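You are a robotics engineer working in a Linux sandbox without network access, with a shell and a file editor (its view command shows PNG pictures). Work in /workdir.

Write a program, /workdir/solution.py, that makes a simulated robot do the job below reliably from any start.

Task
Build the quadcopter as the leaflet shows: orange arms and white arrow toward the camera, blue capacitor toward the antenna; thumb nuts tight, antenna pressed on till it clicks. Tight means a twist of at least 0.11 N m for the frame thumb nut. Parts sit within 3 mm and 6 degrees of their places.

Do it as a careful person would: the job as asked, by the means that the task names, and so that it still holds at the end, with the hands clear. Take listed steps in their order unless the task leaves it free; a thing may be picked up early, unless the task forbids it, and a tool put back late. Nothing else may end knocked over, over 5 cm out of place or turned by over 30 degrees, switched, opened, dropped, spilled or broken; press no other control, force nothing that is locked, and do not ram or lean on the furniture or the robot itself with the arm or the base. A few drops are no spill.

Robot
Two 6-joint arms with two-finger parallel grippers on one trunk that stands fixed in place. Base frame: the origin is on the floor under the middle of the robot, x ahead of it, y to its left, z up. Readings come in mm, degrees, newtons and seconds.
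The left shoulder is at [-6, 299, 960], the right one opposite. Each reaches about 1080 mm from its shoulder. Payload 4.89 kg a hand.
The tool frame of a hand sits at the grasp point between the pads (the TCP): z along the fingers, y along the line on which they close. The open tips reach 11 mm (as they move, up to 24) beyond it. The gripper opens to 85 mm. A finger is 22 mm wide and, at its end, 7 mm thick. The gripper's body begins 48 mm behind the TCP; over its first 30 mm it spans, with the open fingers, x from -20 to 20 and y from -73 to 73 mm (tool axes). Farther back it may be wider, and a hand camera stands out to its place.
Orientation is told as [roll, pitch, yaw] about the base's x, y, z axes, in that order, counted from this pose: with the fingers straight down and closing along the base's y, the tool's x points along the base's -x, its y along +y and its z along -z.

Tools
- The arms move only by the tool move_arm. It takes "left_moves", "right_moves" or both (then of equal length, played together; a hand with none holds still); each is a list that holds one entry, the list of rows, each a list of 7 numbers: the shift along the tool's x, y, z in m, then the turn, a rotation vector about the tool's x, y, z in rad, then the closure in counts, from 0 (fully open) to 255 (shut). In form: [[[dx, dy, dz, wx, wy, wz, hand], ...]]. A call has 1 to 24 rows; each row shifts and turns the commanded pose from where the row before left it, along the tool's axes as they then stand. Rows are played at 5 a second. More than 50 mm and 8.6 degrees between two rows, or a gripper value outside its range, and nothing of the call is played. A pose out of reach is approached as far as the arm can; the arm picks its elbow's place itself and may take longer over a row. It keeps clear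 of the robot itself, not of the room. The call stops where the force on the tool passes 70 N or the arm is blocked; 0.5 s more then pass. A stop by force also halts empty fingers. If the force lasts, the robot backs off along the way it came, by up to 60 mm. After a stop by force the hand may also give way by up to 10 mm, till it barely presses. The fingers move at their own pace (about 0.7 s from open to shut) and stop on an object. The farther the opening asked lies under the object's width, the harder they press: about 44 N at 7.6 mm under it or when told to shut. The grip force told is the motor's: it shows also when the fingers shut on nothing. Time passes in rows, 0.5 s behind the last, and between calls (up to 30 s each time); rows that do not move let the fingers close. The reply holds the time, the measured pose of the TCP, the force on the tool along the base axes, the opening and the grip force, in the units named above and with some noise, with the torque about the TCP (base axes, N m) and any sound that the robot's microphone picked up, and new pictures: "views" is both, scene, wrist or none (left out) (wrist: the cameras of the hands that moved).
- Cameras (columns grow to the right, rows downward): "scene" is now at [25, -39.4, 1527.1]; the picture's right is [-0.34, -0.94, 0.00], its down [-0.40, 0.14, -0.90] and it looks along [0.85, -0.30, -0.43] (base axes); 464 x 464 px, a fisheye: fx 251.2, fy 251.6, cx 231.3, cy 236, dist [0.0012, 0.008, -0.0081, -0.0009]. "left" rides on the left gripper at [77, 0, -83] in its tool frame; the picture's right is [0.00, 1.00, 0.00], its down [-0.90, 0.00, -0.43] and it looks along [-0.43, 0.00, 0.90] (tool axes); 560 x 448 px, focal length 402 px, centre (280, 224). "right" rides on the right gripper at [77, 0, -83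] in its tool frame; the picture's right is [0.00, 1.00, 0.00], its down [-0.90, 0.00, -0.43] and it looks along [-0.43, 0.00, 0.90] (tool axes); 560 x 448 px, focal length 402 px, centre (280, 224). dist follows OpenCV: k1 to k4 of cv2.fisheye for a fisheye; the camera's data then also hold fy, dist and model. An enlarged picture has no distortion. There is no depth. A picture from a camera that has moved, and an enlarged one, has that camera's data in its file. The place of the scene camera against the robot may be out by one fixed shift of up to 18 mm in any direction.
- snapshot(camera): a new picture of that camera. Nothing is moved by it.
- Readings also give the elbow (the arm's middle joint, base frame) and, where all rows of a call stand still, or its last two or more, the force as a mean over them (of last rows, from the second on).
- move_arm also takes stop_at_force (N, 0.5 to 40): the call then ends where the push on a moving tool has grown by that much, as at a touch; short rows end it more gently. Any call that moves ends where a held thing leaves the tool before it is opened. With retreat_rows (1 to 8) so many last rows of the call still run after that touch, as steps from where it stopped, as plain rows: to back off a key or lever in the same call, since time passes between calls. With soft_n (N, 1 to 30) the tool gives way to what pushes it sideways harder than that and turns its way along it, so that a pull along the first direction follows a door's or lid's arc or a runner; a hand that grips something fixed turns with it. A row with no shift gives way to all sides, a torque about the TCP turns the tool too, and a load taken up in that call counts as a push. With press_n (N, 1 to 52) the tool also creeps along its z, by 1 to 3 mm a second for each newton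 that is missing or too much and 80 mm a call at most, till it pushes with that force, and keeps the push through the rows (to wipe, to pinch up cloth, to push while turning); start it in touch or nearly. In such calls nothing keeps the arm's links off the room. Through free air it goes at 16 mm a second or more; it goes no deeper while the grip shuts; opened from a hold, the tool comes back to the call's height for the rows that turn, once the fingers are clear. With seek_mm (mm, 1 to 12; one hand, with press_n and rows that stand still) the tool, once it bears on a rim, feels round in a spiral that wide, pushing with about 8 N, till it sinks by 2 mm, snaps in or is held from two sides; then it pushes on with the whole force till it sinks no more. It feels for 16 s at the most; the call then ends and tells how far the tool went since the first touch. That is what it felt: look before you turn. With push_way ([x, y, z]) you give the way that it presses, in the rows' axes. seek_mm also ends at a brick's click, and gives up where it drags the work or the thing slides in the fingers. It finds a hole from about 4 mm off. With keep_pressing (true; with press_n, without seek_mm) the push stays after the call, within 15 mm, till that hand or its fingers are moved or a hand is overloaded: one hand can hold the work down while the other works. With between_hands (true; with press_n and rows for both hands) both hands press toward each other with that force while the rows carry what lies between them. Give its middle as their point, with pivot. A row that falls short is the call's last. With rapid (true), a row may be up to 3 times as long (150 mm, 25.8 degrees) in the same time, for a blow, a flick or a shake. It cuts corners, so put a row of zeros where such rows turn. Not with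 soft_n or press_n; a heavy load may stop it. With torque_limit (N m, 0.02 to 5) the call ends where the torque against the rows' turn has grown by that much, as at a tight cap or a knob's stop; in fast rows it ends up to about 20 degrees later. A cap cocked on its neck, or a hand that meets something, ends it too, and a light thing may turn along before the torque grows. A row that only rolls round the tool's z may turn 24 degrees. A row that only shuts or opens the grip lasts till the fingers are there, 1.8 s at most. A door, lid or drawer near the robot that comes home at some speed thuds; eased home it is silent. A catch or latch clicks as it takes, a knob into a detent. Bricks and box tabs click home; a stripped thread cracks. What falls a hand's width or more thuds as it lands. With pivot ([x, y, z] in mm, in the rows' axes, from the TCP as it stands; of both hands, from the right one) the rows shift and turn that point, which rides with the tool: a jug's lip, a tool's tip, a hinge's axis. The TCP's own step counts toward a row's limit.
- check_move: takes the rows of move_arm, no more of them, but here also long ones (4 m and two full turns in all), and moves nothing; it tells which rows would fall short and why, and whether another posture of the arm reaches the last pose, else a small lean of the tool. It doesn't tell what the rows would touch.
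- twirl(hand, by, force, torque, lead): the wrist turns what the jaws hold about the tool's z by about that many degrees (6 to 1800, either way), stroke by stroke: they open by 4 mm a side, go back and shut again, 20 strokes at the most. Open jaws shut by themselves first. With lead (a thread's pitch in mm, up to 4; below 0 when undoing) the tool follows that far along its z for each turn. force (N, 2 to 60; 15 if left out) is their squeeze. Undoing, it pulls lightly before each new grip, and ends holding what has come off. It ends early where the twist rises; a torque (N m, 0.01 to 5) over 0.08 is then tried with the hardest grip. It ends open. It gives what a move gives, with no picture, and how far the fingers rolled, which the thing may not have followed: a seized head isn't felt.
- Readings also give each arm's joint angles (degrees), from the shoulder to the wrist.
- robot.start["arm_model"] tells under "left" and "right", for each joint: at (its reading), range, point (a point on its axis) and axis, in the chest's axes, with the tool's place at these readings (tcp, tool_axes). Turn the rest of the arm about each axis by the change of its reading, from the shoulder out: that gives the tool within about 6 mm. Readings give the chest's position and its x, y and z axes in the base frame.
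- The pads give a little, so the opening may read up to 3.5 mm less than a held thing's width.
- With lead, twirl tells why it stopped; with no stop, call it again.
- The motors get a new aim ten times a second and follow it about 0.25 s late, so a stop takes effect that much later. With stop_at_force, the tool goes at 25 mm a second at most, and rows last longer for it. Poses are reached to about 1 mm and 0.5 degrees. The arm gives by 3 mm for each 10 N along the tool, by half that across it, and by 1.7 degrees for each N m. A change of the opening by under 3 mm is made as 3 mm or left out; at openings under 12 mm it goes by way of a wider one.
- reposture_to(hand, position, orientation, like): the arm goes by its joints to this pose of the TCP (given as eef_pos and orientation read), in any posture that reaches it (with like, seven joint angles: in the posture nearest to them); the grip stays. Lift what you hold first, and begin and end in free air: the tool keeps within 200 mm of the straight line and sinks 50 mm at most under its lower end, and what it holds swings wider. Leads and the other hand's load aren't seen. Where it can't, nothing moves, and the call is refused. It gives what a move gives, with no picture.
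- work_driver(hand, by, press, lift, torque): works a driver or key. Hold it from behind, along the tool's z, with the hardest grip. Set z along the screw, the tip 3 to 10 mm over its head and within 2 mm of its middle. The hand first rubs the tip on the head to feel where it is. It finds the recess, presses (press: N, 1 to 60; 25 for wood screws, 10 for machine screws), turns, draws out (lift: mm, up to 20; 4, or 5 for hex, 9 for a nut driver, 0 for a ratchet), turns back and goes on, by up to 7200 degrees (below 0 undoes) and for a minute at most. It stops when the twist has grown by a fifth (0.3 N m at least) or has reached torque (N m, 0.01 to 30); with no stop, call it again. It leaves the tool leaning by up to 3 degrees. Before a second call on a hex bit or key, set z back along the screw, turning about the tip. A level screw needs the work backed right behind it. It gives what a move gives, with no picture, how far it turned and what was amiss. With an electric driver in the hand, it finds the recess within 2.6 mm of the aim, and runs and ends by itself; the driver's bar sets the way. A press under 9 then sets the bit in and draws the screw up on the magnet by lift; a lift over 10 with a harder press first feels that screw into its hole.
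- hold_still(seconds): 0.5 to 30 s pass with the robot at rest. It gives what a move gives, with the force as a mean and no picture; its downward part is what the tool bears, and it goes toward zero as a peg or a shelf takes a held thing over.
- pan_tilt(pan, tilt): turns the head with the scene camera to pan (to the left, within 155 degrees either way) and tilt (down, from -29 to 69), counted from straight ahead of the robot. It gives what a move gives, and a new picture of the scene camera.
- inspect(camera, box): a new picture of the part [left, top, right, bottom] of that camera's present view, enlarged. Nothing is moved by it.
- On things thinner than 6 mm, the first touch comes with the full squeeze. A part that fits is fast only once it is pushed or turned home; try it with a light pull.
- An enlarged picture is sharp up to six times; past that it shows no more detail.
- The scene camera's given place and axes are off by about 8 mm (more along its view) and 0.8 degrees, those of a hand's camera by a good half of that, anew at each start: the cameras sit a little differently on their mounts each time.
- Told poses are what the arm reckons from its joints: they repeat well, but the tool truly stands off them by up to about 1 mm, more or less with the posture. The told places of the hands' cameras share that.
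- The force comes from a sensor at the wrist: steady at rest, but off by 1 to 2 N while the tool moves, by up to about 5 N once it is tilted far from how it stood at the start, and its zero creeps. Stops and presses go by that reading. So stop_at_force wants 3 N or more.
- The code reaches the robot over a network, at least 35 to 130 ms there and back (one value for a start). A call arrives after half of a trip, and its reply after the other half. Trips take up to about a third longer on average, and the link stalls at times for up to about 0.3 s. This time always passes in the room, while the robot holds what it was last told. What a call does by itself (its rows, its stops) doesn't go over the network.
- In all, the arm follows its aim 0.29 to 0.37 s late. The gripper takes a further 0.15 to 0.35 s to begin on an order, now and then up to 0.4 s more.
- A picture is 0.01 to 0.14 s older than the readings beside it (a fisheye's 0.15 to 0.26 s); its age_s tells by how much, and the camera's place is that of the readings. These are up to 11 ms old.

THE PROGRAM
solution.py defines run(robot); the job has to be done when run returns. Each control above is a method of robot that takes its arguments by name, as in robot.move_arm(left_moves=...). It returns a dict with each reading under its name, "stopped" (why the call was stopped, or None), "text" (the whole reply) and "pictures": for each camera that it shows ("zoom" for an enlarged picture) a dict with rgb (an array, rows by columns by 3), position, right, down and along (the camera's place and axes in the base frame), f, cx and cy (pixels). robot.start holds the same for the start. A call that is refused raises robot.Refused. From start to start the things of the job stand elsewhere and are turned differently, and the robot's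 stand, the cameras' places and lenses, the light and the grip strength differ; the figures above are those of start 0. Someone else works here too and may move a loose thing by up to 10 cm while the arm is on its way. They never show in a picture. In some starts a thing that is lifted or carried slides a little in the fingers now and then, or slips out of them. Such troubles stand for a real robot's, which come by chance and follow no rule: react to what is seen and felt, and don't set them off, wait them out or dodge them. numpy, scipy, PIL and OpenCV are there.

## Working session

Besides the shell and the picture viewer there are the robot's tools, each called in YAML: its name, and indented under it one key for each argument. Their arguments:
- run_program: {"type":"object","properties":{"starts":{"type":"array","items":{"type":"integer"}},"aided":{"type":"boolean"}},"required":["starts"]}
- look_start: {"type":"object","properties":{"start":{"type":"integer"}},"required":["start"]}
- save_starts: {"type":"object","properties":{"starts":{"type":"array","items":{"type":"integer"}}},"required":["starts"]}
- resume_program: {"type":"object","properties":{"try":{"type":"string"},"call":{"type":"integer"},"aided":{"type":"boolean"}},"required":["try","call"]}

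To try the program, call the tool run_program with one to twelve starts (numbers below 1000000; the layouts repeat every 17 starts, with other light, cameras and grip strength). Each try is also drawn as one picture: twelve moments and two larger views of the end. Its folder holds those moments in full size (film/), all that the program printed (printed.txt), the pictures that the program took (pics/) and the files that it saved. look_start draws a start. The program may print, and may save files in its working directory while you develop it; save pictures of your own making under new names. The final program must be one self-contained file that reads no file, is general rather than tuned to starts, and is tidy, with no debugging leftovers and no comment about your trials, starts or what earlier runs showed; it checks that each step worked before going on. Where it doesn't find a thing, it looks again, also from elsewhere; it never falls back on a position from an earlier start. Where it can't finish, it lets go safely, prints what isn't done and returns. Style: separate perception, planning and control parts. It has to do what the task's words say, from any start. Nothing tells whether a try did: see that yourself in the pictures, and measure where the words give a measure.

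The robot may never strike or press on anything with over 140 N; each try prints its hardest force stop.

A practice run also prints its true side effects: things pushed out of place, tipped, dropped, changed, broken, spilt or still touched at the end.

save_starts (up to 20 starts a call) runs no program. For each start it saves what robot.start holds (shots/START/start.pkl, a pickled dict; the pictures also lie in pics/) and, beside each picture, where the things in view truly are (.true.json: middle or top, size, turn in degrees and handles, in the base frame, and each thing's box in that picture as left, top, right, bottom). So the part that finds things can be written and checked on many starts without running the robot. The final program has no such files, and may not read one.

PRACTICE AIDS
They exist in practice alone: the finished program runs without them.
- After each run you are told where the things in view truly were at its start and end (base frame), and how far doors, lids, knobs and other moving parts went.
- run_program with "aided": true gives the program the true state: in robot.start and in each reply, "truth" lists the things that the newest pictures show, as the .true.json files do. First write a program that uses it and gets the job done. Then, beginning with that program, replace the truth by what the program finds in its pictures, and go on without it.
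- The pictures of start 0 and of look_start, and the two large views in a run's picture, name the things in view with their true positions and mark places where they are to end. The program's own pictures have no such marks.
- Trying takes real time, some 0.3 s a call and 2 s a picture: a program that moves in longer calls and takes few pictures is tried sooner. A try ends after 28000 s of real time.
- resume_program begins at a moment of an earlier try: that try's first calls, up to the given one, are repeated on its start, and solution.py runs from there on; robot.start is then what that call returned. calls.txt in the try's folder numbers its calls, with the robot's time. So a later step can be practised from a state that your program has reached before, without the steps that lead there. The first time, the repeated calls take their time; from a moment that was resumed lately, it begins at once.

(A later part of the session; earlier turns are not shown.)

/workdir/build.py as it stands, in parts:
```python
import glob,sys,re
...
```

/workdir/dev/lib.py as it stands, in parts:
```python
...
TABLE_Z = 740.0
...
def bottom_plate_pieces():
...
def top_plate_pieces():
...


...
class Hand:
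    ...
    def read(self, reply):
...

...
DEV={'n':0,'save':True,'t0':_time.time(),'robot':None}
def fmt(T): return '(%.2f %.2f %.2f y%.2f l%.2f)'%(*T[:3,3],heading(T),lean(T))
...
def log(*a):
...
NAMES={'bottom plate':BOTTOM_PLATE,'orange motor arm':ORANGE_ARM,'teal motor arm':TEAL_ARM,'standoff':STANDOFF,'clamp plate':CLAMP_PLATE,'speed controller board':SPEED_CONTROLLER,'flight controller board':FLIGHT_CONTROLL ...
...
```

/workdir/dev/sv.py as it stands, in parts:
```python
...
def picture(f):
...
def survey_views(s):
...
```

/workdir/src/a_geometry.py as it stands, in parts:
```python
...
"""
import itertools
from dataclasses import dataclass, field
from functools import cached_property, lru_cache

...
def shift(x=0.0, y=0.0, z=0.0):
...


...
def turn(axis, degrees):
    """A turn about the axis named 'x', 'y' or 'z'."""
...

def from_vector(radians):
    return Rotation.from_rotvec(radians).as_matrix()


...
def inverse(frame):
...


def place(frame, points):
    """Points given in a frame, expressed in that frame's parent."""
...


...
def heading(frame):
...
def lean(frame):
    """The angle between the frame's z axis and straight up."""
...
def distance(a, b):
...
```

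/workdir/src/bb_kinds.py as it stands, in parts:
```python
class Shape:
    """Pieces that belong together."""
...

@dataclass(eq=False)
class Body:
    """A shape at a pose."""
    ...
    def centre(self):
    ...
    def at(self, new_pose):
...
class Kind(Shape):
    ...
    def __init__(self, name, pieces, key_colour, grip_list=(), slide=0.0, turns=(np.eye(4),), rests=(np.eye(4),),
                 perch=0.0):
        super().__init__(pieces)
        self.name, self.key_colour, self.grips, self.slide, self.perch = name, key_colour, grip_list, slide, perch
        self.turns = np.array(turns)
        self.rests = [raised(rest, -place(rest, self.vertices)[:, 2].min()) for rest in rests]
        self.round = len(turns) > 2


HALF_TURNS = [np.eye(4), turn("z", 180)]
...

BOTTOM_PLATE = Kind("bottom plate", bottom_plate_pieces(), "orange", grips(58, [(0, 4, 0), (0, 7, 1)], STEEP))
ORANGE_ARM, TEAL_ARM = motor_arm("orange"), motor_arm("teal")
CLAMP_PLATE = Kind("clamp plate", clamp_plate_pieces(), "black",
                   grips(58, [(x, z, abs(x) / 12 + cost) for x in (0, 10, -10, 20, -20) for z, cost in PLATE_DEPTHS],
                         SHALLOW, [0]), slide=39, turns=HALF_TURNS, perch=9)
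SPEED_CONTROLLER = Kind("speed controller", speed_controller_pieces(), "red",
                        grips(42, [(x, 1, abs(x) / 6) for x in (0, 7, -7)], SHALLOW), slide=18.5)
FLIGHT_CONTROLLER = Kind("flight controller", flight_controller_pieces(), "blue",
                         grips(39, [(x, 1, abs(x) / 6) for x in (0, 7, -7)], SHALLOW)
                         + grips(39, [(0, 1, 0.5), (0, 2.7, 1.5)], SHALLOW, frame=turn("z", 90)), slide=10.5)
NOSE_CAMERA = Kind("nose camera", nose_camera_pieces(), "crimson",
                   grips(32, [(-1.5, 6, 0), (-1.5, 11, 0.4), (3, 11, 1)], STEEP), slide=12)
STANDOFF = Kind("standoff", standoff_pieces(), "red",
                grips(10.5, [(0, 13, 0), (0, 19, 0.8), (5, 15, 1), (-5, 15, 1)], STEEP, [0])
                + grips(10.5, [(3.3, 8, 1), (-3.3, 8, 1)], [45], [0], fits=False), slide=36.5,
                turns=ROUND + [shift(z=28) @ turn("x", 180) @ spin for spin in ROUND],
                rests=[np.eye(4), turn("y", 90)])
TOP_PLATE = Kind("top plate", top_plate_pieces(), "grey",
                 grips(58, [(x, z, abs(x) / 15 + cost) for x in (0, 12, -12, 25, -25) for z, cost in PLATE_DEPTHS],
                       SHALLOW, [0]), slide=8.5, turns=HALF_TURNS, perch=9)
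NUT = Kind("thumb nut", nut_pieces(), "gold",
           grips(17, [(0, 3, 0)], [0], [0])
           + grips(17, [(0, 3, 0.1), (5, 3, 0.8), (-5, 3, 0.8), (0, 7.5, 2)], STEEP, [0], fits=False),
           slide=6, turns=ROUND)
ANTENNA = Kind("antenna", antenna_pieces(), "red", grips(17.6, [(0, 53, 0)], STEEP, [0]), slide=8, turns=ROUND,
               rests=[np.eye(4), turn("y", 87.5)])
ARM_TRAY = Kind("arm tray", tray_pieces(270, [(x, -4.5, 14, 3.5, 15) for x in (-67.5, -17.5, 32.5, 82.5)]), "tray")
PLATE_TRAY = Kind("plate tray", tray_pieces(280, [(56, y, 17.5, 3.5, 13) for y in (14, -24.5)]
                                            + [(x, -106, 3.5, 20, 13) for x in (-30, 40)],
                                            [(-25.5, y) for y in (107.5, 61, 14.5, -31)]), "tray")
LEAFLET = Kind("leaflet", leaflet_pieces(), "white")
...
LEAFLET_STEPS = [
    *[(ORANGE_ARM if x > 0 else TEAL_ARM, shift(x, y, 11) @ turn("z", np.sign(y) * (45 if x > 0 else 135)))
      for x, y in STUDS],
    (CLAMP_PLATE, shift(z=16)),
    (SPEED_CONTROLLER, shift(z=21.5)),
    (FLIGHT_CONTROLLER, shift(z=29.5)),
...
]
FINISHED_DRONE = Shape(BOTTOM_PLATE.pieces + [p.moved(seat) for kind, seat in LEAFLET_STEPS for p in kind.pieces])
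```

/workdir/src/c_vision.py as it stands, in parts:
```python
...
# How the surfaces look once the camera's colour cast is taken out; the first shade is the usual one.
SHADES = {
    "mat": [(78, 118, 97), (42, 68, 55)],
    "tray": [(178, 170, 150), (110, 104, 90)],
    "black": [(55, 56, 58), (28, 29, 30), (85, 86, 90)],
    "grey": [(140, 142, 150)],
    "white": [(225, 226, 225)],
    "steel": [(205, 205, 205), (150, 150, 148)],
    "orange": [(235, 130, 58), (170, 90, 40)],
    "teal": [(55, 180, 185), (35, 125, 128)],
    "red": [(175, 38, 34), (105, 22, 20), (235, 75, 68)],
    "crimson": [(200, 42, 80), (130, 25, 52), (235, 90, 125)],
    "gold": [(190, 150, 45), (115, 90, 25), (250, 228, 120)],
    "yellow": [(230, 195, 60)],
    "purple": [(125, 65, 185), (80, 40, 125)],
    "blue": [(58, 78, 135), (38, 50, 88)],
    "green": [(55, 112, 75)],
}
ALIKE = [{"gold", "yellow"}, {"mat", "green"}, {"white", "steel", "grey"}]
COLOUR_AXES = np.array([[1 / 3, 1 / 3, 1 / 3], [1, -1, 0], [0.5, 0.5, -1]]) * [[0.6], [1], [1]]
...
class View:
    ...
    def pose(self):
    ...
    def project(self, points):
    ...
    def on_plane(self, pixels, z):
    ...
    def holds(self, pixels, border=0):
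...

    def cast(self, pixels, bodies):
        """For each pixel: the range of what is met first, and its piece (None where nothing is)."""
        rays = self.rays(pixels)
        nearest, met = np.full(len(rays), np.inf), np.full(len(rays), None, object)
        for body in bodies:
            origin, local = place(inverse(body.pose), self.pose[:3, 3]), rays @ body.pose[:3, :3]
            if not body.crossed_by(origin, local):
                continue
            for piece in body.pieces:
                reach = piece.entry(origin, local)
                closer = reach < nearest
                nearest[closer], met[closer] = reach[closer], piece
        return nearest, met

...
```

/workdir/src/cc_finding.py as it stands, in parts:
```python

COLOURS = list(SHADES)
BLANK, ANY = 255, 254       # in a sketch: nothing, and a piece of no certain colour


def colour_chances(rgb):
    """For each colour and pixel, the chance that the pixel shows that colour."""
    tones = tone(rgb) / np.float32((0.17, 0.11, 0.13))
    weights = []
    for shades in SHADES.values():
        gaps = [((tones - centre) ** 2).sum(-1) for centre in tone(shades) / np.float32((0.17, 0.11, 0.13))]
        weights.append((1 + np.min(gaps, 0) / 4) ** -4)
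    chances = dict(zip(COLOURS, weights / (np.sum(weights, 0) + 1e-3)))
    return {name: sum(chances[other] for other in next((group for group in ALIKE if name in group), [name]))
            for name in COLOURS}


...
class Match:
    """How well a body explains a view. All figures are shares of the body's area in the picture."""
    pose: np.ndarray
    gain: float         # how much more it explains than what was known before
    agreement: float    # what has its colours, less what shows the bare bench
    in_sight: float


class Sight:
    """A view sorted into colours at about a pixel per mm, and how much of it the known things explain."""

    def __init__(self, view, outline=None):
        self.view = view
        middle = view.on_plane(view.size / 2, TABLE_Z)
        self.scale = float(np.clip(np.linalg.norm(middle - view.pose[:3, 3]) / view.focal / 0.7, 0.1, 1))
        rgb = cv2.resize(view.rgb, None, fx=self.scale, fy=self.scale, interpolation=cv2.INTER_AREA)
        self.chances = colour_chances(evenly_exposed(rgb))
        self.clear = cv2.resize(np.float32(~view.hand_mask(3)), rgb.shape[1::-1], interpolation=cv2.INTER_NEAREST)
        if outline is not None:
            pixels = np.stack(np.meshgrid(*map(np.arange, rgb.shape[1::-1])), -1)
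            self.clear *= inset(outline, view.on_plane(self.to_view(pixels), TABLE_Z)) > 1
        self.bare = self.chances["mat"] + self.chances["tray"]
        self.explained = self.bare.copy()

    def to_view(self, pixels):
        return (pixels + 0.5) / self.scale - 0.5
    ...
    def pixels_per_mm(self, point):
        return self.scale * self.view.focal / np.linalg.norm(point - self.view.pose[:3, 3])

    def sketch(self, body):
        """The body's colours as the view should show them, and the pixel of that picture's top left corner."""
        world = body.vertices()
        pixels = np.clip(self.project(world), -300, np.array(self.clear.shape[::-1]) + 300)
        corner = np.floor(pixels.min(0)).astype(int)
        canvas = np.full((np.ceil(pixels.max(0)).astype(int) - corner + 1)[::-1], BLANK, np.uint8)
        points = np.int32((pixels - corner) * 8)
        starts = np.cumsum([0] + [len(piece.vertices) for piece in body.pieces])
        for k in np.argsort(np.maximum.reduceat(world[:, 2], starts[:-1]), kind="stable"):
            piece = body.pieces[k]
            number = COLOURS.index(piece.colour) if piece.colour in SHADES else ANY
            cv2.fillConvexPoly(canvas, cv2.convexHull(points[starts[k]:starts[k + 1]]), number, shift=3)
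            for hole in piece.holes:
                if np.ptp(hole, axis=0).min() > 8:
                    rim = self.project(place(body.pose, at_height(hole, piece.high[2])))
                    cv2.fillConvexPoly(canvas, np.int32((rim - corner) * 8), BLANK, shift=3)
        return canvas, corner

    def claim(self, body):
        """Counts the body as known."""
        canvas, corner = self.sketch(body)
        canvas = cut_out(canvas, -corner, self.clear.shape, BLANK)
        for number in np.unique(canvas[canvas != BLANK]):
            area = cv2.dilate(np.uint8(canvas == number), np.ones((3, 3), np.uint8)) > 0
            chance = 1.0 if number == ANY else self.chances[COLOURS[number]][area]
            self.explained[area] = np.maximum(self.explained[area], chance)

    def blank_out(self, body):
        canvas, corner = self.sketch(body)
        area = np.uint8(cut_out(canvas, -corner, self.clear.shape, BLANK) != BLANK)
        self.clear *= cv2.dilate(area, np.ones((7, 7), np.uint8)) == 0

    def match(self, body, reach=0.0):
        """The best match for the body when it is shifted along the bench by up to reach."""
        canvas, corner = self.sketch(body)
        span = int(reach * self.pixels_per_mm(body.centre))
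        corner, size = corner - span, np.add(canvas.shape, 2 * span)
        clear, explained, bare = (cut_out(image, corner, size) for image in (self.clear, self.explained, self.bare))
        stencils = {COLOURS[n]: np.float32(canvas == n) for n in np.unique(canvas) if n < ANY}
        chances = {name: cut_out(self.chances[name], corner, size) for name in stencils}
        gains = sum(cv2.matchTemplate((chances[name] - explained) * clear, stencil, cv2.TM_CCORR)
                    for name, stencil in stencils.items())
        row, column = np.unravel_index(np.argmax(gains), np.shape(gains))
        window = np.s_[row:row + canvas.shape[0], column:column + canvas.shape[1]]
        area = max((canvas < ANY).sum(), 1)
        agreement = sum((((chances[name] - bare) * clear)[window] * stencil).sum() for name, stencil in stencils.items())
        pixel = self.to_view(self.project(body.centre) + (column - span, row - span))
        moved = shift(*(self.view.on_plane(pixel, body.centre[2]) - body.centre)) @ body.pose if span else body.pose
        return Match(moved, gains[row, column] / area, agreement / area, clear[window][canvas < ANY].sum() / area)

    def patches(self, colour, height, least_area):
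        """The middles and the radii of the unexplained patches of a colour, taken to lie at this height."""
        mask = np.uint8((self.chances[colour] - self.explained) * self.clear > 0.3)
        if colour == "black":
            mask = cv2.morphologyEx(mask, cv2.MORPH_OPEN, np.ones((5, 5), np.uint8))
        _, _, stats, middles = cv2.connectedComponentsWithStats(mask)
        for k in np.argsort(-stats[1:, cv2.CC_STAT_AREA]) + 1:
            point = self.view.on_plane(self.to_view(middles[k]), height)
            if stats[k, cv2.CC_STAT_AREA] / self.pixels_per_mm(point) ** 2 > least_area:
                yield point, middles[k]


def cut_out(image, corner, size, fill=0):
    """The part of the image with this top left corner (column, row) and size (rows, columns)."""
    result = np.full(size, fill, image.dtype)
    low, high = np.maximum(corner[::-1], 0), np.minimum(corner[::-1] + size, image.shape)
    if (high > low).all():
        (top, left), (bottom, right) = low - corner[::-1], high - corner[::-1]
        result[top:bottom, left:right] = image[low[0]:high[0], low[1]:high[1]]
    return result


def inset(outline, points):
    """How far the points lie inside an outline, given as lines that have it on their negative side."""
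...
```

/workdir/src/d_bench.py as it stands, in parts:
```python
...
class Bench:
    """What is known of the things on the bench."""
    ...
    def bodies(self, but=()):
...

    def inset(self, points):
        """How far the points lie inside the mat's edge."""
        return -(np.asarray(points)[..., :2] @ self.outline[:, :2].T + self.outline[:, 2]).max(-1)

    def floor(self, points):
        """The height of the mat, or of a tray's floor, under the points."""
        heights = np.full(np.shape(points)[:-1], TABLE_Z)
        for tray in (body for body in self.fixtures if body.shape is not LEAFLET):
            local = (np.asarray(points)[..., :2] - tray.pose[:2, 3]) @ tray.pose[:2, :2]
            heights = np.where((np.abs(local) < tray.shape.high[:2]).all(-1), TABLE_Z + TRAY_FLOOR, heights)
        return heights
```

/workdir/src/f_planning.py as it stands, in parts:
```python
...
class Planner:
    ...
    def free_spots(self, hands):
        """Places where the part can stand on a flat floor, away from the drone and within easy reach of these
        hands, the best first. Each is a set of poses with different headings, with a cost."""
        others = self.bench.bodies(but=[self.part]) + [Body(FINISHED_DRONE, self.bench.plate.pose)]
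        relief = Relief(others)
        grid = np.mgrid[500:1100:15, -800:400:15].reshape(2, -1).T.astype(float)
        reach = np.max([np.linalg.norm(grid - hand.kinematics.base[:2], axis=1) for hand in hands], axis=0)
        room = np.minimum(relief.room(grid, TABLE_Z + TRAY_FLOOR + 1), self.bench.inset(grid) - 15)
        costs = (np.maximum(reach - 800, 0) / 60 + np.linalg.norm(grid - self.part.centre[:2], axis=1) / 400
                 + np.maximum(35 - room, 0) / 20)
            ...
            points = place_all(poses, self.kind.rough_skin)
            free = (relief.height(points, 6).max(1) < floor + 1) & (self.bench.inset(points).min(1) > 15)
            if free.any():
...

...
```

```bash
cd /workdir && python3 - <<'E'
s=open('src/c_vision.py').read()
a=s.index('SHADES = {'); b=s.index('ALIKE =')
s=s[:a]+'''SHADES = {
    "mat": [(78, 118, 97), (42, 68, 55)],
    "tray": [(178, 170, 150), (110, 104, 90)],
    "black": [(46, 46, 45), (26, 25, 24), (68, 68, 67)],
    "grey": [(135, 137, 138)],
    "white": [(232, 234, 228)],
    "steel": [(190, 190, 186), (150, 152, 148)],
    "orange": [(215, 115, 57), (145, 80, 44)],
    "teal": [(50, 145, 146), (48, 112, 113)],
    "red": [(165, 42, 35), (125, 32, 24), (82, 36, 28), (205, 55, 45), (135, 62, 52)],
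    "crimson": [(168, 54, 72), (108, 42, 52), (215, 75, 100)],
    "gold": [(170, 132, 42), (120, 95, 42), (235, 205, 92), (245, 240, 180)],
    "yellow": [(190, 158, 62)],
    "purple": [(113, 78, 162), (80, 55, 120)],
    "blue": [(56, 75, 124), (53, 62, 92), (108, 118, 160)],
    "green": [(52, 91, 63)],
}
'''+s[b:]
open('src/c_vision.py','w').write(s)

s=open('src/cc_finding.py').read()
s=s.replace('''    agreement: float    # what has its colours, less what shows the bare bench
''','''    agreement: float    # what has its colours
    bare: float         # what shows the bare bench instead
''')
s=s.replace('''if piece.colour in SHADES else ANY''','''if piece.colour in SHADES and piece.colour != "green" else ANY''')
a=s.index('        area = max((canvas < ANY)'); b=s.index('    def patches')
s=s[:a]+'''        weights = clear[window] * (canvas < ANY) / max((canvas < ANY).sum(), 1)
        agreement = sum((chances[name][window] * stencil * weights).sum() for name, stencil in stencils.items())
        gain = agreement - (explained[window] * weights).sum()
        pixel = self.to_view(self.project(body.centre) + (column - span, row - span))
        moved = shift(*(self.view.on_plane(pixel, body.centre[2]) - body.centre)) @ body.pose if span else body.pose
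        return Match(moved, gain, agreement, (bare[window] * weights).sum(), weights.sum())

    def best_match(self, shape, poses, reach, step):
        """The best match near any of the poses, whose headings lie that step apart."""
        matches = sorted((self.match(Body(shape, frame), reach) for frame in poses), key=lambda match: -match.gain)[:4]
        while step > 2:
            step /= 2
            matches = [max(match, *(self.match(Body(shape, spun(match.pose, shape.centre, angle)), 3)
                                    for angle in (step, -step)), key=lambda match: match.gain) for match in matches]
        return max(matches, key=lambda match: match.gain)

'''+s[b:]
a=s.index('    def patches'); b=s.index('def cut_out')
s=s[:a]+'''    def patches(self, colour, least_area):
        """The pixels in the middles of the unexplained patches of a colour, the largest first."""
        mask = np.uint8((self.chances[colour] - self.explained) * self.clear > 0.3)
        if colour in ("black", "grey"):
            mask = cv2.morphologyEx(mask, cv2.MORPH_OPEN, np.ones((4, 4), np.uint8))
        _, _, stats, middles = cv2.connectedComponentsWithStats(mask)
        areas, middles = stats[1:, cv2.CC_STAT_AREA], self.to_view(middles[1:])
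        return [middles[k] for k in np.argsort(-areas)
                if areas[k] > least_area * self.pixels_per_mm(self.view.on_plane(middles[k], TABLE_Z)) ** 2]


'''+s[b:]
open('src/cc_finding.py','w').write(s)

s=open('src/a_geometry.py').read()
s=s.replace('''def from_vector''','''def spun(frame, point, degrees):
    """The frame, turned about the upright line through one of its points."""
    pivot = shift(*place(frame, point))
    return pivot @ turn("z", degrees) @ inverse(pivot) @ frame


def from_vector''')
open('src/a_geometry.py','w').write(s)

s=open('src/bb_kinds.py').read()
s=s.replace('''        self.round = len(turns) > 2
''','''        self.round = len(turns) > 2
        self.key = Shape([piece for piece in pieces if piece.colour == key_colour and piece.traced])
''')
open('src/bb_kinds.py','w').write(s)

s=open('src/d_bench.py').read()
a=s.index('    def inset(self'); b=s.index('    def floor')
s=s[:a]+s[b:]
s+='''
    def locate(self, sight, kind, pixel):
        """The best match for a part of this kind that shows its key colour at about this pixel."""
        found = []
        for rest in kind.rests:
            key = place(rest, kind.key.centre)
            floor = self.floor(sight.view.on_plane(pixel, TABLE_Z + key[2])) + kind.perch
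            spot = shift(*sight.view.on_plane(pixel, floor + key[2]))
            span = 360 // len(kind.turns) if lean(rest) % 180 < 45 else 360
            step = 12 if span > 90 else 0
            poses = [spot @ turn("z", angle) @ shift(*-key) @ rest for angle in range(0, span, step or span)]
            found.append(sight.best_match(kind, poses, max(8, kind.key.radius), step))
        return max(found, key=lambda match: match.gain)

    def look_at(self, view, held=()):
        """A sight of the view in which the fixtures and the things in the hand are left out."""
        sight = Sight(view, self.outline)
        for body in [*held, *(body for body in self.fixtures if body.shape is LEAFLET)]:
            sight.blank_out(body)
        return sight

    def review(self, view):
        """Brings the loose parts in line with a view: keeps those that it confirms, drops those that are
        gone and adds new ones. Tells whether anything has changed."""
        sight, doubtful, before = self.look_at(view), {}, list(self.loose)
        for body in self.bodies(but=self.fixtures):
            if view.faces(body):
                match = sight.match(body, 2)
                if body in self.loose and match.agreement - match.bare < 0.5 * match.in_sight > 0.15:
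                    doubtful[body] = match
                else:
                    sight.claim(body)
        for kind in SEARCH_ORDER:
            for pixel in sight.patches(kind.key_colour, 0.04 * np.prod((kind.key.high - kind.key.low)[:2]) + 15):
                match = self.locate(sight, kind, pixel)
                log("   cand", kind.name, fmt(match.pose), match.gain, match.agreement, match.bare, match.in_sight) if DEV.get('v') else 0  #dev
                if match.gain > 0.15 and match.agreement - match.bare > 0.3 and match.in_sight > 0.5:
                    self.loose.append(Part(kind, match.pose))
                    sight.claim(self.loose[-1])
        new = [part for part in self.loose if part not in before]
        for part, match in doubtful.items():
            if match.bare > 0.45 * match.in_sight or any(
                    other.kind is part.kind and np.linalg.norm(other.centre - part.centre) < 15 for other in new):
                self.loose.remove(part)
        return self.loose != before
'''
s=s.replace('''@dataclass(eq=False)
class Part''','''# Large parts first, so that a piece of one is not taken for a small part.
SEARCH_ORDER = [BOTTOM_PLATE, ORANGE_ARM, TEAL_ARM, TOP_PLATE, SPEED_CONTROLLER, FLIGHT_CONTROLLER, NOSE_CAMERA,
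                CLAMP_PLATE, ANTENNA, STANDOFF, NUT]


@dataclass(eq=False)
class Part''')
open('src/d_bench.py','w').write(s)
s=open('src/f_planning.py').read()
s=s.replace("self.bench.inset(grid)","inset(self.bench.outline, grid)").replace("self.bench.inset(points)","inset(self.bench.outline, points)").replace("bench.inset(points)","inset(bench.outline, points)")
open('src/f_planning.py','w').write(s)
s=open('src/c_vision.py').read()
s=s.replace('''    def cast(self''','''    def faces(self, body):
        """Whether any of the body lies within the picture."""
        return bool(self.holds(self.project(place(body.pose, body.shape.rough_skin))).any())

    def cast(self''')
open('src/c_vision.py','w').write(s)
E
cat > src/ce_fixtures.py <<'E'


class Mosaic:
    """The mat and the pale things on it as several views show them, on a plan of the bench."""

    CELL = 2.0

    def __init__(self, views):
        self.grid = np.moveaxis(np.mgrid[400:1400:self.CELL, -1100:600:self.CELL], 0, -1)
        points = np.dstack([self.grid, np.full(self.grid.shape[:2], TABLE_Z + 3)])
        total = 0
        for view in views:
            sight = Sight(view)
            layers = np.dstack([sight.chances["mat"], sight.chances["tray"] + sight.chances["white"],
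                                np.ones_like(sight.clear)]) * sight.clear[..., None]
            total = total + cv2.remap(layers, np.float32(sight.project(points)), None, cv2.INTER_LINEAR)
        self.mat, self.pale = np.moveaxis(total[..., :2] / np.maximum(total[..., 2:], 0.5), -1, 0)

    def outline(self):
        """The mat's edge, as lines that have it on their negative side."""
        green = ndimage.binary_opening(self.mat > 0.5, np.ones((7, 7)))
        corners = cv2.convexHull(np.float32(self.grid[green]))
        return ConvexHull(cv2.approxPolyDP(corners, 3, True)[:, 0]).equations

    def tray(self, kind, side):
        """The tray in the left (1) or right (-1) part of the bench: a pale oblong with the mat round it."""
        offsets = np.moveaxis(np.mgrid[-100:101, -100:101], 0, -1) * self.CELL
        middle = np.average(self.grid[..., 1], weights=self.mat)
        best = (0.0, None)
        for angle in np.arange(-30, 30, 1.5):
            depth = (kind.high[:2] - np.abs(offsets @ turn("z", angle)[:2, :2])).min(-1)
            stencil = np.float32(np.sign(depth) * (np.abs(depth) < 16))
            scores = cv2.filter2D(self.pale - self.mat, -1, stencil / np.abs(stencil).sum(), borderType=0)
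            scores[side * (self.grid[..., 1] - middle) < 0] = 0
            if scores.max() > best[0]:
                best = scores.max(), shift(*self.grid.reshape(-1, 2)[scores.argmax()], TABLE_Z) @ turn("z", angle)
        log("   tray", best[0], fmt(best[1]))  #dev
        return Body(kind, best[1]) if best[0] > 0.35 else None

    def leaflet(self, trays):
        """The leaflet, from the straight line along which its pale face rises from the mat."""
        foot = (np.roll(self.mat, 2, 0) > 0.5) & (self.mat < 0.5) & (np.roll(self.pale, -3, 0) > 0.5)
        points = self.grid[foot]
        for tray in trays:
            local = (points - tray.pose[:2, 3]) @ tray.pose[:2, :2]
            points = points[(np.abs(local) > tray.shape.high[:2] + 12).any(1)]
        best = (0, None)
        for angle in np.arange(-30, 30, 0.5) if len(points) else ():
            depths, across = (points @ turn("z", angle)[:2, :2]).T
            near = np.abs(depths - np.sort(depths)[::5, None]) < 4
            line = near[near.sum(1).argmax()]
            if line.sum() > best[0]:
                middle = np.percentile(across[line], (1, 99)).mean()
                best = line.sum(), turn("z", angle) @ shift(depths[line].mean(), middle, TABLE_Z)
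                DEV['ends'] = np.ptp(np.percentile(across[line], (1, 99)))  #dev
        return Body(LEAFLET, best[1]) if best[0] > 60 else None
E
python3 build.py; cat > dev/t21.py <<'E'
from sv import *
import sys,lib
def compare(b,T):
    left=list(b.loose); out=[]
    for t in T:
        k=NAMES.get(t['name'])
        if k is None: continue
        c=[p for p in left if p.kind is k and np.linalg.norm((p.centre-t['centre'])[:2])<22]
        if not c: out.append('MISSING %s %s'%(k.name,t['centre'])); continue
        p=c[0]; left.remove(p); dy=(heading(p.pose)-t['yaw']+180)%360-180
        if len(k.turns)==2: dy=(dy+90)%180-90
        if k.round: dy=0
        if abs(dy)>5 or abs(lean(p.pose)-t['tilt'])>30 or np.linalg.norm((p.centre-t['centre'])[:2])>11: out.append('OFF %s %s dyaw %.0f lean %.0f/%.0f'%(k.name,(p.centre-t['centre']).round(),dy,lean(p.pose),t['tilt']))
    return out+['EXTRA %s %s'%(p.kind.name,fmt(p.pose)) for p in left]
if __name__=='__main__':
  DEV['v']='v' in sys.argv
  for s in [int(a) for a in sys.argv[1:] if a!='v'] or range(17):
    vs,T=survey_views(s); t0=time.time(); b=Bench(); M=Mosaic(vs); b.outline=M.outline()
    b.fixtures=[M.tray(ARM_TRAY,1),M.tray(PLATE_TRAY,-1)]; lf=M.leaflet(b.fixtures); b.fixtures+=[lf] if lf else []
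    t1=time.time()
    for v in vs: b.review(v)
    print(s,'%.1f %.1f s'%(t1-t0,time.time()-t1),len(b.outline),'leaflet',lf and lf.centre.round()[:2],lf and round(heading(lf.pose)),round(DEV['ends']),[(t['centre'][:2],t['yaw']+90) for t in T if 'leaflet' in t['name']][:1])
    for l in compare(b,T): print('    ',l)
E
python3 dev/t21.py | grep -v tray
```

```text
0 1.7 6.1 s 7 leaflet [1139. -207.] 10 376 [([1135.0, -231.0], 9.0)]
     OFF orange motor arm [-1. -1. -1.] dyaw 179 lean 5/3
     EXTRA standoff (876.60 -493.00 744.00 y0.00 l0.00)
     EXTRA clamp plate (919.56 -258.53 748.80 y103.50 l0.00)
1 2.0 5.7 s 6 leaflet [1171. -346.] -4 145 []
     OFF bottom plate [ -1. -15.   0.] dyaw -2 lean 0/0
     MISSING orange motor arm [941.0, -6.0, 769.0]
     MISSING teal motor arm [991.0, -3.0, 769.0]
     EXTRA thumb nut (930.89 -624.56 744.02 y0.00 l0.00)
2 2.0 6.5 s 8 leaflet [1103. -150.] -7 415 []
     EXTRA thumb nut (716.44 -624.61 744.02 y0.00 l0.00)
3 2.2 6.0 s 6 leaflet [1106. -249.] -7 411 []
     EXTRA thumb nut (712.41 -566.63 744.02 y0.00 l0.00)
     EXTRA thumb nut (748.15 -526.55 744.02 y0.00 l0.00)
     EXTRA standoff (820.75 -385.94 749.50 y1.50 l90.00)
4 2.2 6.6 s 7 leaflet [1114. -283.] -7 397 [([1109.0, -271.0], -7.0)]
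     OFF nose camera [ 4. -0.  0.] dyaw 6 lean 0/0
     EXTRA thumb nut (691.91 -680.74 740.02 y0.00 l0.00)
5 2.2 6.4 s 7 leaflet [1104. -211.] -1 402 []
     MISSING standoff [818.0, -600.0, 758.0]
     MISSING standoff [707.0, -652.0, 758.0]
6 2.0 5.2 s 7 leaflet [1081. -249.] 12 405 []
     OFF nose camera [-3.  9.  0.] dyaw -168 lean 0/0
     EXTRA nose camera (908.61 237.07 744.00 y-46.50 l0.00)
     EXTRA nose camera (1029.36 264.59 740.00 y115.50 l0.00)
     EXTRA antenna (858.57 223.41 744.00 y0.00 l0.00)
     EXTRA thumb nut (908.82 -466.42 744.02 y0.00 l0.00)
7 1.9 6.4 s 7 leaflet [1047. -252.] 6 407 []
     MISSING bottom plate [794.0, -189.0, 767.0]
     OFF clamp plate [16.  1.  5.] dyaw 2 lean 0/18
     MISSING nose camera [726.0, 239.0, 757.0]
     EXTRA clamp plate (794.60 -192.28 748.80 y30.00 l0.00)
     EXTRA antenna (821.16 220.17 744.00 y0.00 l0.00)
     EXTRA thumb nut (903.56 -502.54 740.02 y0.00 l0.00)
     EXTRA thumb nut (707.33 -422.80 744.02 y0.00 l0.00)
8 2.0 7.6 s 8 leaflet [1092. -315.] 4 405 [([1084.0, -314.0], 3.0)]
     EXTRA bottom plate (893.12 -551.16 744.00 y111.00 l0.00)
     EXTRA thumb nut (763.10 1.59 744.02 y0.00 l0.00)
9 2.0 6.3 s 6 leaflet [1097. -253.] -8 414 []
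     MISSING flight controller [893.0, -443.0, 748.0]
     EXTRA antenna (858.26 179.34 744.00 y0.00 l0.00)
     EXTRA orange motor arm (890.28 -503.80 748.12 y127.50 l5.20)
     EXTRA thumb nut (728.14 -585.42 744.02 y0.00 l0.00)
10 2.0 5.5 s 7 leaflet [1153. -319.] 4 377 []
     EXTRA clamp plate (908.47 -228.93 748.80 y69.00 l0.00)
11 1.9 6.0 s 6 leaflet [1109. -206.] 1 416 []
     MISSING nose camera [868.0, 224.0, 757.0]
     EXTRA antenna (915.43 217.66 744.00 y0.00 l0.00)
     EXTRA top plate (886.74 -550.32 752.80 y28.50 l0.00)
     EXTRA thumb nut (797.42 -429.82 744.02 y0.00 l0.00)
12 1.9 6.0 s 8 leaflet [1066. -167.] 13 350 []
     OFF teal motor arm [11. -2. -3.] dyaw -1 lean 5/0
     EXTRA antenna (816.35 218.49 744.00 y0.00 l0.00)
     EXTRA thumb nut (676.15 -437.51 744.02 y0.00 l0.00)
     EXTRA thumb nut (718.13 -527.44 744.02 y0.00 l0.00)
13 1.9 6.9 s 8 leaflet [1086. -282.] 4 295 [([1076.0, -223.0], 4.0)]
     EXTRA orange motor arm (930.72 -222.38 744.12 y-144.00 l5.20)
     EXTRA clamp plate (888.49 -253.52 748.80 y54.00 l0.00)
14 1.9 6.5 s 9 leaflet [1091. -164.] 6 416 []
     OFF top plate [  1. -11.  -0.] dyaw -0 lean 0/0
     EXTRA top plate (833.58 -191.65 748.80 y73.50 l0.00)
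     EXTRA antenna (848.59 226.68 744.00 y0.00 l0.00)
     EXTRA thumb nut (830.96 -468.52 744.02 y0.00 l0.00)
     EXTRA thumb nut (760.14 -429.00 744.02 y0.00 l0.00)
15 2.3 6.9 s 7 leaflet [1053. -189.] 4 414 []
     MISSING nose camera [960.0, 240.0, 753.0]
     MISSING antenna [855.0, 227.0, 780.0]
     MISSING standoff [720.0, -634.0, 754.0]
16 2.0 6.5 s 7 leaflet [1078. -199.] -4 413 []
     MISSING nose camera [711.0, 249.0, 757.0]
     EXTRA antenna (843.86 224.47 744.00 y0.00 l0.00)
     EXTRA thumb nut (714.10 -577.41 744.02 y0.00 l0.00)
     EXTRA thumb nut (736.37 -470.65 744.02 y0.00 l0.00)
```

```bash
cd /workdir && python3 - <<'E'
s=open('src/d_bench.py').read()
a=s.index('# Large parts first'); b=s.index('@dataclass(eq=False)\nclass Part')
s=s[:a]+s[b:]
a=s.index('    def locate(self')
s=s[:a]+'''    def sight(self, view, held=()):
        """A sight of the view in which the leaflet and the things in the hand are left out."""
        sight = Sight(view, self.outline)
        for body in [*held, *(body for body in self.fixtures if body.shape is LEAFLET)]:
            sight.blank_out(body)
        return sight

    def locate(self, sight, kind, pixel):
        """The best match for a part of this kind that shows its key colour at about this pixel."""
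        found = []
        for rest in kind.rests:
            key = place(rest, kind.key.centre)
            floor = self.floor(sight.view.on_plane(pixel, TABLE_Z + key[2])) + kind.perch
            spot = shift(*sight.view.on_plane(pixel, floor + key[2]))
            span = 360 // len(kind.turns) if lean(rest) % 180 < 45 else 360
            step = 12 if span > 90 else 0
            poses = [spot @ turn("z", angle) @ shift(*-key) @ rest for angle in range(0, span, step or span)]
            found.append(sight.best_match(kind, poses, np.clip(kind.key.radius, 8, 45), step))
        return max(found, key=lambda match: match.merit)

    def discover(self, sights, kinds, confirmed):
        """Finds parts of these kinds in what is not yet explained, the clearest first, as far as the kit has them."""
        found, tried = [], {}
        while True:
            counted = [part.kind for part in self.fitted + confirmed + found]
            options = {}
            for sight, kind in itertools.product(sights, kinds):
                for patch in sight.patches(kind) if counted.count(kind) < KIT[kind] else ():
                    if (sight, kind, patch) not in tried:
                        tried[sight, kind, patch] = self.locate(sight, kind, np.array(patch))
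                        m = tried[sight, kind, patch]  #dev
                        log("   cand", sights.index(sight), kind.name, fmt(m.pose), "g", m.gain, "a", m.agreement, "b", m.bare, "k", m.key, "s", m.in_sight, m.merit) if DEV.get('v') else 0  #dev
                    if tried[sight, kind, patch].convincing:
                        options[sight, kind, patch] = tried[sight, kind, patch]
            if not options:
                return found
            sight, kind, _ = best = max(options, key=lambda option: options[option].merit)
            part = Part(kind, options[best].pose)
            tried[best] = sight.match(part)
            if tried[best].merit > 0.9 * options[best].merit and tried[best].convincing:
                found.append(part)
                for other in (other for other in sights if other.view.faces(part)):
                    other.claim(part.at(other.match(part, 0 if other is sight else 10).pose))
                tried[best] = sight.match(part)
                tried[best].gain = 0

    def review(self, views):
        """Brings the loose parts in line with some views: keeps those that they confirm, drops those that are
        gone and adds new ones. Tells whether anything has changed."""
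        sights, before = [self.sight(view) for view in views], list(self.loose)
        confirmed, doubtful = [self.plate] if self.plate else [], {}
        for body in self.bodies(but=self.fixtures):
            seen = {sight: sight.match(body, 4) for sight in sights if sight.view.faces(body)}
            best = max(seen.values(), key=lambda match: match.in_sight, default=None)
            if body in self.loose and best and best.in_sight > 0.3:
                if best.agreement - best.bare < 0.45 * best.in_sight:
                    doubtful[body] = best
                    continue
                confirmed.append(body)
                if best.in_sight > 0.8 and distance(best.pose, body.pose) > 2:
                    body.pose = best.pose
            for sight, match in seen.items():
                sight.claim(body.at(match.pose))
        new = self.discover(sights, [ORANGE_ARM, TEAL_ARM], confirmed)
        new += self.discover(sights, [kind for kind in KIT if kind not in (ORANGE_ARM, TEAL_ARM)], confirmed)
        gone = [part for part, match in doubtful.items() if match.bare > 0.45 * match.in_sight]
        gone += [part for part, other in itertools.product(self.loose, new) if part.kind is other.kind
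                 and part not in confirmed and np.linalg.norm(part.centre - other.centre) < part.kind.radius]
        self.loose = [part for part in self.loose if part not in gone] + new
        return self.loose != before
'''
open('src/d_bench.py','w').write(s)

s=open('src/cc_finding.py').read()
a=s.index('@dataclass\nclass Match'); b=s.index('class Sight')
s=s[:a]+'''@dataclass
class Match:
    """How well a body explains a view, in shares of the body's area."""
    pose: np.ndarray
    area: float         # in square mm
    in_sight: float
    agreement: float    # what has the body's colours
    bare: float         # what shows the bare bench instead
    gain: float         # how much more is explained with the body than without
    key: float          # the agreement within the pieces of its key colour

    @property
    def merit(self):
        return self.gain * self.area ** 0.5

    @property
    def convincing(self):
        return self.in_sight > 0.5 and self.agreement - self.bare > 0.25 and self.gain > 0.15 and self.key > 0.3


'''+s[b:]
a=s.index('        weights = clear[window]'); b=s.index('    def best_match')
s=s[:a]+'''        area = max((canvas < ANY).sum(), 1)
        weights = clear[window] * (canvas < ANY) / area
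        shares = {name: (chances[name][window] * stencil * weights).sum() for name, stencil in stencils.items()}
        agreement, key = sum(shares.values()), getattr(body.shape, "key_colour", None)
        pixel = self.to_view(self.project(body.centre) + (column - span, row - span))
        moved = shift(*(self.view.on_plane(pixel, body.centre[2]) - body.centre)) @ body.pose if span else body.pose
        return Match(moved, area / self.pixels_per_mm(body.centre) ** 2, weights.sum(), agreement,
                     (bare[window] * weights).sum(), agreement - (explained[window] * weights).sum(),
                     shares[key] * area / stencils[key].sum() if key in shares else 0.0)

'''+s[b:]
a=s.index('    def patches'); b=s.index('def cut_out')
s=s[:a]+'''    def patches(self, kind):
        """The pixels in the middles of the unexplained patches that have the kind's key colour."""
        colour = kind.key_colour
        if colour not in self.found_patches:
            mask = np.uint8((self.chances[colour] - self.explained) * self.clear > 0.3)
            if colour == "black":
                mask = cv2.morphologyEx(mask, cv2.MORPH_OPEN, np.ones((5, 5), np.uint8))
            _, _, stats, middles = cv2.connectedComponentsWithStats(mask)
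            middles = self.to_view(middles[1:])
            areas = stats[1:, cv2.CC_STAT_AREA] / self.pixels_per_mm(self.view.on_plane(middles, TABLE_Z)) ** 2
            self.found_patches[colour] = middles, areas
        middles, areas = self.found_patches[colour]
        return [tuple(middle) for middle in middles[areas > 15 + 0.05 * np.prod((kind.key.high - kind.key.low)[:2])]]


'''+s[b:]
s=s.replace("        self.explained = self.bare.copy()\n","        self.explained = self.bare.copy()\n        self.found_patches = {}\n")
s=s.replace("np.linalg.norm(point - self.view.pose[:3, 3])","np.linalg.norm(point - self.view.pose[:3, 3], axis=-1)")
s=s.replace('''        """Counts the body as known."""
''','''        """Counts the body as known."""
        self.found_patches = {}
''')
open('src/cc_finding.py','w').write(s)
s=open('src/bb_kinds.py').read()
s=s.replace('bottom_plate_pieces(), "orange"','bottom_plate_pieces(), "black"').replace('top_plate_pieces(), "grey"','top_plate_pieces(), "black"')
s=s.replace("FINISHED_DRONE = ","KIT = Counter([BOTTOM_PLATE] + [kind for kind, _ in LEAFLET_STEPS])\nFINISHED_DRONE = ")
open('src/bb_kinds.py','w').write(s)
s=open('src/a_geometry.py').read()
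s=s.replace("import itertools\n","import itertools\nfrom collections import Counter\n")
open('src/a_geometry.py','w').write(s)
s=open('dev/t21.py').read()
s=s.replace("for v in vs: b.review(v)","b.review(vs)")
open('dev/t21.py','w').write(s)
E
python3 build.py; (python3 dev/t21.py 0 1 2 3 4 5 6 7 8 > /tmp/a.txt & python3 dev/t21.py 9 10 11 12 13 14 15 16 > /tmp/b.txt; wait); cat /tmp/a.txt /tmp/b.txt | grep -v " tray" | sed 's/leaflet.*//'
```

```text
0 2.0 6.6 s 7 
     OFF orange motor arm [-1. -1. -1.] dyaw 179 lean 5/3
     MISSING standoff [736.0, -604.0, 754.0]
     MISSING antenna [897.0, 129.0, 780.0]
     EXTRA standoff (921.59 136.47 744.00 y0.00 l0.00)
1 1.8 7.2 s 6 
     MISSING orange motor arm [941.0, -6.0, 769.0]
     MISSING standoff [784.0, -707.0, 754.0]
     OFF standoff [ 0. -8. -8.] dyaw 0 lean 90/0
     MISSING teal motor arm [991.0, -3.0, 769.0]
     MISSING antenna [946.0, 124.0, 780.0]
     EXTRA thumb nut (930.89 -624.56 744.02 y0.00 l0.00)
     EXTRA standoff (973.28 109.77 744.00 y0.00 l0.00)
2 2.0 10.1 s 8 
     MISSING standoff [735.0, -466.0, 758.0]
     MISSING antenna [855.0, 177.0, 780.0]
     EXTRA thumb nut (716.44 -624.61 744.02 y0.00 l0.00)
     EXTRA standoff (881.34 193.42 744.00 y0.00 l0.00)
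3 2.0 8.1 s 6 
     MISSING standoff [690.0, -354.0, 754.0]
     MISSING speed controller [835.0, -387.0, 749.0]
     EXTRA standoff (822.12 -387.58 749.50 y-1.50 l90.00)
     EXTRA thumb nut (712.41 -566.63 744.02 y0.00 l0.00)
     EXTRA thumb nut (748.15 -526.55 744.02 y0.00 l0.00)
4 2.0 7.1 s 7 
     OFF nose camera [ 4. -0.  0.] dyaw 6 lean 0/0
     EXTRA thumb nut (691.91 -680.74 740.02 y0.00 l0.00)
5 2.3 9.1 s 7 
     OFF orange motor arm [ -1. -13.   0.] dyaw -1 lean 5/3
6 2.0 8.1 s 7 
     OFF nose camera [-4.  8.  0.] dyaw -162 lean 0/0
     EXTRA antenna (942.18 230.47 750.34 y171.00 l87.50)
     EXTRA thumb nut (908.82 -466.42 744.02 y0.00 l0.00)
7 2.4 9.4 s 7 
     OFF standoff [ 2. 11.  0.] dyaw 0 lean 0/0
     OFF clamp plate [15. 13.  5.] dyaw -4 lean 0/18
     MISSING nose camera [726.0, 239.0, 757.0]
     EXTRA thumb nut (903.56 -502.54 740.02 y0.00 l0.00)
     EXTRA thumb nut (707.82 -416.46 744.02 y0.00 l0.00)
     EXTRA antenna (898.27 257.57 750.34 y-162.00 l87.50)
8 1.9 8.5 s 8 
9 2.0 7.3 s 6 
     MISSING standoff [778.0, -589.0, 758.0]
     MISSING flight controller [893.0, -443.0, 748.0]
     EXTRA thumb nut (728.14 -585.42 744.02 y0.00 l0.00)
     EXTRA standoff (878.46 190.39 744.00 y0.00 l0.00)
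10 1.8 8.1 s 7 
     OFF nose camera [3. 2. 0.] dyaw 7 lean 0/0
11 2.0 8.4 s 6 
     MISSING standoff [795.0, -369.0, 758.0]
     OFF nose camera [-2. -5.  0.] dyaw -12 lean 0/0
     EXTRA antenna (929.53 -389.69 750.34 y175.50 l87.50)
     EXTRA thumb nut (797.97 -429.24 744.02 y0.00 l0.00)
     EXTRA standoff (943.04 231.70 744.00 y0.00 l0.00)
12 2.0 9.5 s 8 
     OFF teal motor arm [11. -2. -3.] dyaw -1 lean 5/0
     OFF standoff [ -3. -12.   0.] dyaw 0 lean 0/0
     OFF thumb nut [ -3. -11.  -0.] dyaw 0 lean 0/0
     EXTRA thumb nut (720.32 -534.20 744.02 y0.00 l0.00)
     EXTRA thumb nut (677.75 -442.76 744.02 y0.00 l0.00)
     EXTRA antenna (816.35 218.49 744.00 y0.00 l0.00)
13 2.1 8.3 s 8 
     MISSING standoff [829.0, -619.0, 758.0]
     MISSING antenna [855.0, 127.0, 780.0]
     EXTRA standoff (868.73 136.27 744.00 y0.00 l0.00)
14 2.0 6.6 s 9 
     EXTRA thumb nut (830.96 -468.52 744.02 y0.00 l0.00)
     EXTRA thumb nut (760.75 -434.70 744.02 y0.00 l0.00)
     EXTRA antenna (848.59 226.68 744.00 y0.00 l0.00)
15 2.0 8.1 s 7 
     OFF standoff [-2.  5. -8.] dyaw 0 lean 90/0
     MISSING nose camera [960.0, 240.0, 753.0]
     OFF top plate [-4.  6. -0.] dyaw -6 lean 0/0
     MISSING antenna [855.0, 227.0, 780.0]
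     MISSING standoff [720.0, -634.0, 754.0]
16 1.8 8.5 s 7 
     MISSING standoff [978.0, -469.0, 754.0]
     MISSING nose camera [711.0, 249.0, 757.0]
     EXTRA thumb nut (714.10 -577.41 744.02 y0.00 l0.00)
     EXTRA thumb nut (737.06 -466.66 744.02 y0.00 l0.00)
     EXTRA standoff (861.88 238.91 744.00 y0.00 l0.00)
```

```bash
cd /workdir && python3 - <<'E'
s=open('src/cc_finding.py').read()
s=s.replace('''COLOURS = list(SHADES)
BLANK, ANY = 255, 254       # in a sketch: nothing, and a piece of no certain colour
''','''COLOURS = [*SHADES, "metal", "bore"]
BLANK, UNTOLD = 255, COLOURS.index("green")     # in a sketch: nothing, and what cannot be told from the mat
''')
s=s.replace('''    chances = dict(zip(COLOURS, weights / (np.sum(weights, 0) + 1e-3)))
    return {name: sum(chances[other] for other in next((group for group in ALIKE if name in group), [name]))
            for name in COLOURS}
''','''    own = dict(zip(SHADES, weights / (np.sum(weights, 0) + 1e-3)))
    chances = {name: sum(own[n] for n in next((group for group in ALIKE if name in group), [name])) for name in own}
    return chances | dict.fromkeys(("metal", "bore"), 1 - chances["mat"] - chances["tray"])
''')
s=s.replace('''            number = COLOURS.index(piece.colour) if piece.colour in SHADES and piece.colour != "green" else ANY
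            cv2.fillConvexPoly(canvas, cv2.convexHull(points[starts[k]:starts[k + 1]]), number, shift=3)
''','''            rim = cv2.convexHull(points[starts[k]:starts[k + 1]])
            cv2.fillConvexPoly(canvas, rim, COLOURS.index(piece.colour), shift=3)
''')
s=s.replace("        self.explained = self.bare.copy()\n","        self.open = self.clear.copy()      # what no known part explains\n")
s=s.replace('''            chance = 1.0 if number == ANY else self.chances[COLOURS[number]][area]
            self.explained[area] = np.maximum(self.explained[area], chance)
''','''            self.open[area] *= np.clip(1 - 1.5 * self.chances[COLOURS[number]][area], 0, 1)
''')
s=s.replace('''        self.clear *= cv2.dilate(area, np.ones((7, 7), np.uint8)) == 0
''','''        self.clear *= cv2.dilate(area, np.ones((7, 7), np.uint8)) == 0
        self.open *= self.clear
''')
a=s.index('        clear, explained, bare = '); b=s.index('    def best_match')
s=s[:a]+'''        clear, unexplained, bare = (cut_out(image, corner, size) for image in (self.clear, self.open, self.bare))
        stencils = {COLOURS[n]: np.float32(canvas == n) for n in np.unique(canvas) if n not in (BLANK, UNTOLD)}
        if not stencils:
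            return Match(body.pose)
        chances = {name: cut_out(self.chances[name], corner, size) for name in stencils}
        gains = sum(cv2.matchTemplate(chances[name] * unexplained - bare * clear, stencil, cv2.TM_CCORR)
                    for name, stencil in stencils.items())
        row, column = np.unravel_index(np.argmax(gains), gains.shape)
        window = np.s_[row:row + canvas.shape[0], column:column + canvas.shape[1]]
        whole = sum(stencils.values())
        area, seen = whole.sum(), clear[window] * whole
        shares = {name: (chances[name][window] * stencil * seen).sum() for name, stencil in stencils.items()}
        key = getattr(body.shape, "key_colour", None)
        pixel = self.to_view(self.project(body.centre) + (column - span, row - span))
        moved = shift(*(self.view.on_plane(pixel, body.centre[2]) - body.centre)) @ body.pose
        return Match(moved, area / self.pixels_per_mm(body.centre) ** 2, seen.sum() / area, sum(shares.values()) / area,
                     (bare[window] * seen).sum() / area, gains[row, column] / area,
                     shares[key] / stencils[key].sum() if key in shares else 0.0)

'''+s[b:]
s=s.replace("np.uint8((self.chances[colour] - self.explained) * self.clear > 0.3)","np.uint8(self.chances[colour] * self.open > 0.5)")
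s=s.replace('''    area: float         # in square mm
    in_sight: float
    agreement: float    # what has the body's colours
    bare: float         # what shows the bare bench instead
    gain: float         # how much more is explained with the body than without
    key: float          # the agreement within the pieces of its key colour
''','''    area: float = 0.0       # in square mm
    in_sight: float = 0.0
    agreement: float = 0.0  # what has the body's colours
    bare: float = 0.0       # what shows the bare bench instead
    gain: float = 0.0       # the agreement that no known part accounts for, less what is bare
    key: float = 0.0        # the agreement within the pieces of its key colour
''').replace("self.area ** 0.5","self.area ** 0.75")
s=s.replace("key=lambda match: -match.gain)[:4]","key=lambda match: -match.merit)[:4]").replace("key=lambda match: match.gain","key=lambda match: match.merit")
open('src/cc_finding.py','w').write(s)
s=open('src/d_bench.py').read()
s=s.replace("        return max(found, key=lambda match: match.merit)","        return max(found, key=lambda match: match.merit * (1.25 if match is found[0] else 1))")
open('src/d_bench.py','w').write(s)
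s=open('dev/t21.py').read()
s=s.replace("for p in left]","for p in left if sum(NAMES.get(t['name']) is p.kind for t in T)>=KIT[p.kind] or lean(p.pose)>30]")
s=s.replace("if not c: out.append('MISSING %s %s'%(k.name,t['centre'])); continue","if not c: out.append('MISSING %s %s %.2f'%(k.name,t['centre'],max(b.sight(v).match(Body(k,shift(*t['centre'])@turn('z',t['yaw'])@shift(*-k.centre))).in_sight for v in vs))); continue").replace(">11:",">14:")
open('dev/t21.py','w').write(s)
E
cat > dev/par.sh <<'E'
python3 build.py; (python3 $1 0 1 2 3 4 5 6 7 8 > /tmp/a.txt 2>&1 & python3 $1 9 10 11 12 13 14 15 16 > /tmp/b.txt 2>&1; wait); cat /tmp/a.txt /tmp/b.txt
E
bash dev/par.sh dev/t21.py | grep -v " tray" | sed 's/leaflet.*//'
```

```text
0 2.1 7.0 s 7 
1 1.7 8.9 s 6 
     MISSING orange motor arm [941.0, -6.0, 769.0] 0.27
     MISSING teal motor arm [891.0, -8.0, 769.0] 0.53
     MISSING teal motor arm [991.0, -3.0, 769.0] 0.39
2 2.0 12.3 s 8 
3 2.0 9.7 s 6 
4 2.1 8.6 s 7 
5 2.1 10.4 s 7 
6 2.2 9.9 s 7 
     OFF nose camera [-3.  8.  0.] dyaw -164 lean 0/0
     EXTRA antenna (941.98 230.35 750.34 y169.50 l87.50)
7 2.2 11.5 s 7 
     OFF clamp plate [14. 12.  5.] dyaw -4 lean 0/18
     MISSING nose camera [726.0, 239.0, 757.0] 1.00
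     EXTRA antenna (897.76 259.29 750.34 y-160.50 l87.50)
8 1.7 9.5 s 8 
9 1.9 8.4 s 6 
     MISSING standoff [778.0, -589.0, 758.0] 1.00
     MISSING flight controller [893.0, -443.0, 748.0] 1.00
     EXTRA standoff (877.49 190.26 744.00 y0.00 l0.00)
10 1.7 9.2 s 7 
11 2.0 9.4 s 6 
12 2.0 11.8 s 8 
13 2.1 11.3 s 8 
     OFF nose camera [-8.  2.  0.] dyaw -7 lean 0/0
14 2.2 9.3 s 9 
     OFF nose camera [ 7. -0.  0.] dyaw -8 lean 0/0
15 2.1 9.5 s 7 
     OFF standoff [ -1. -18.  -8.] dyaw 0 lean 90/0
     MISSING standoff [701.0, -548.0, 758.0] 1.00
     MISSING nose camera [960.0, 240.0, 753.0] 0.54
     OFF top plate [-4.  6. -0.] dyaw -6 lean 0/0
     MISSING antenna [855.0, 227.0, 780.0] 0.53
     MISSING standoff [720.0, -634.0, 754.0] 1.00
16 2.2 8.9 s 7 
     MISSING nose camera [711.0, 249.0, 757.0] 1.00
```

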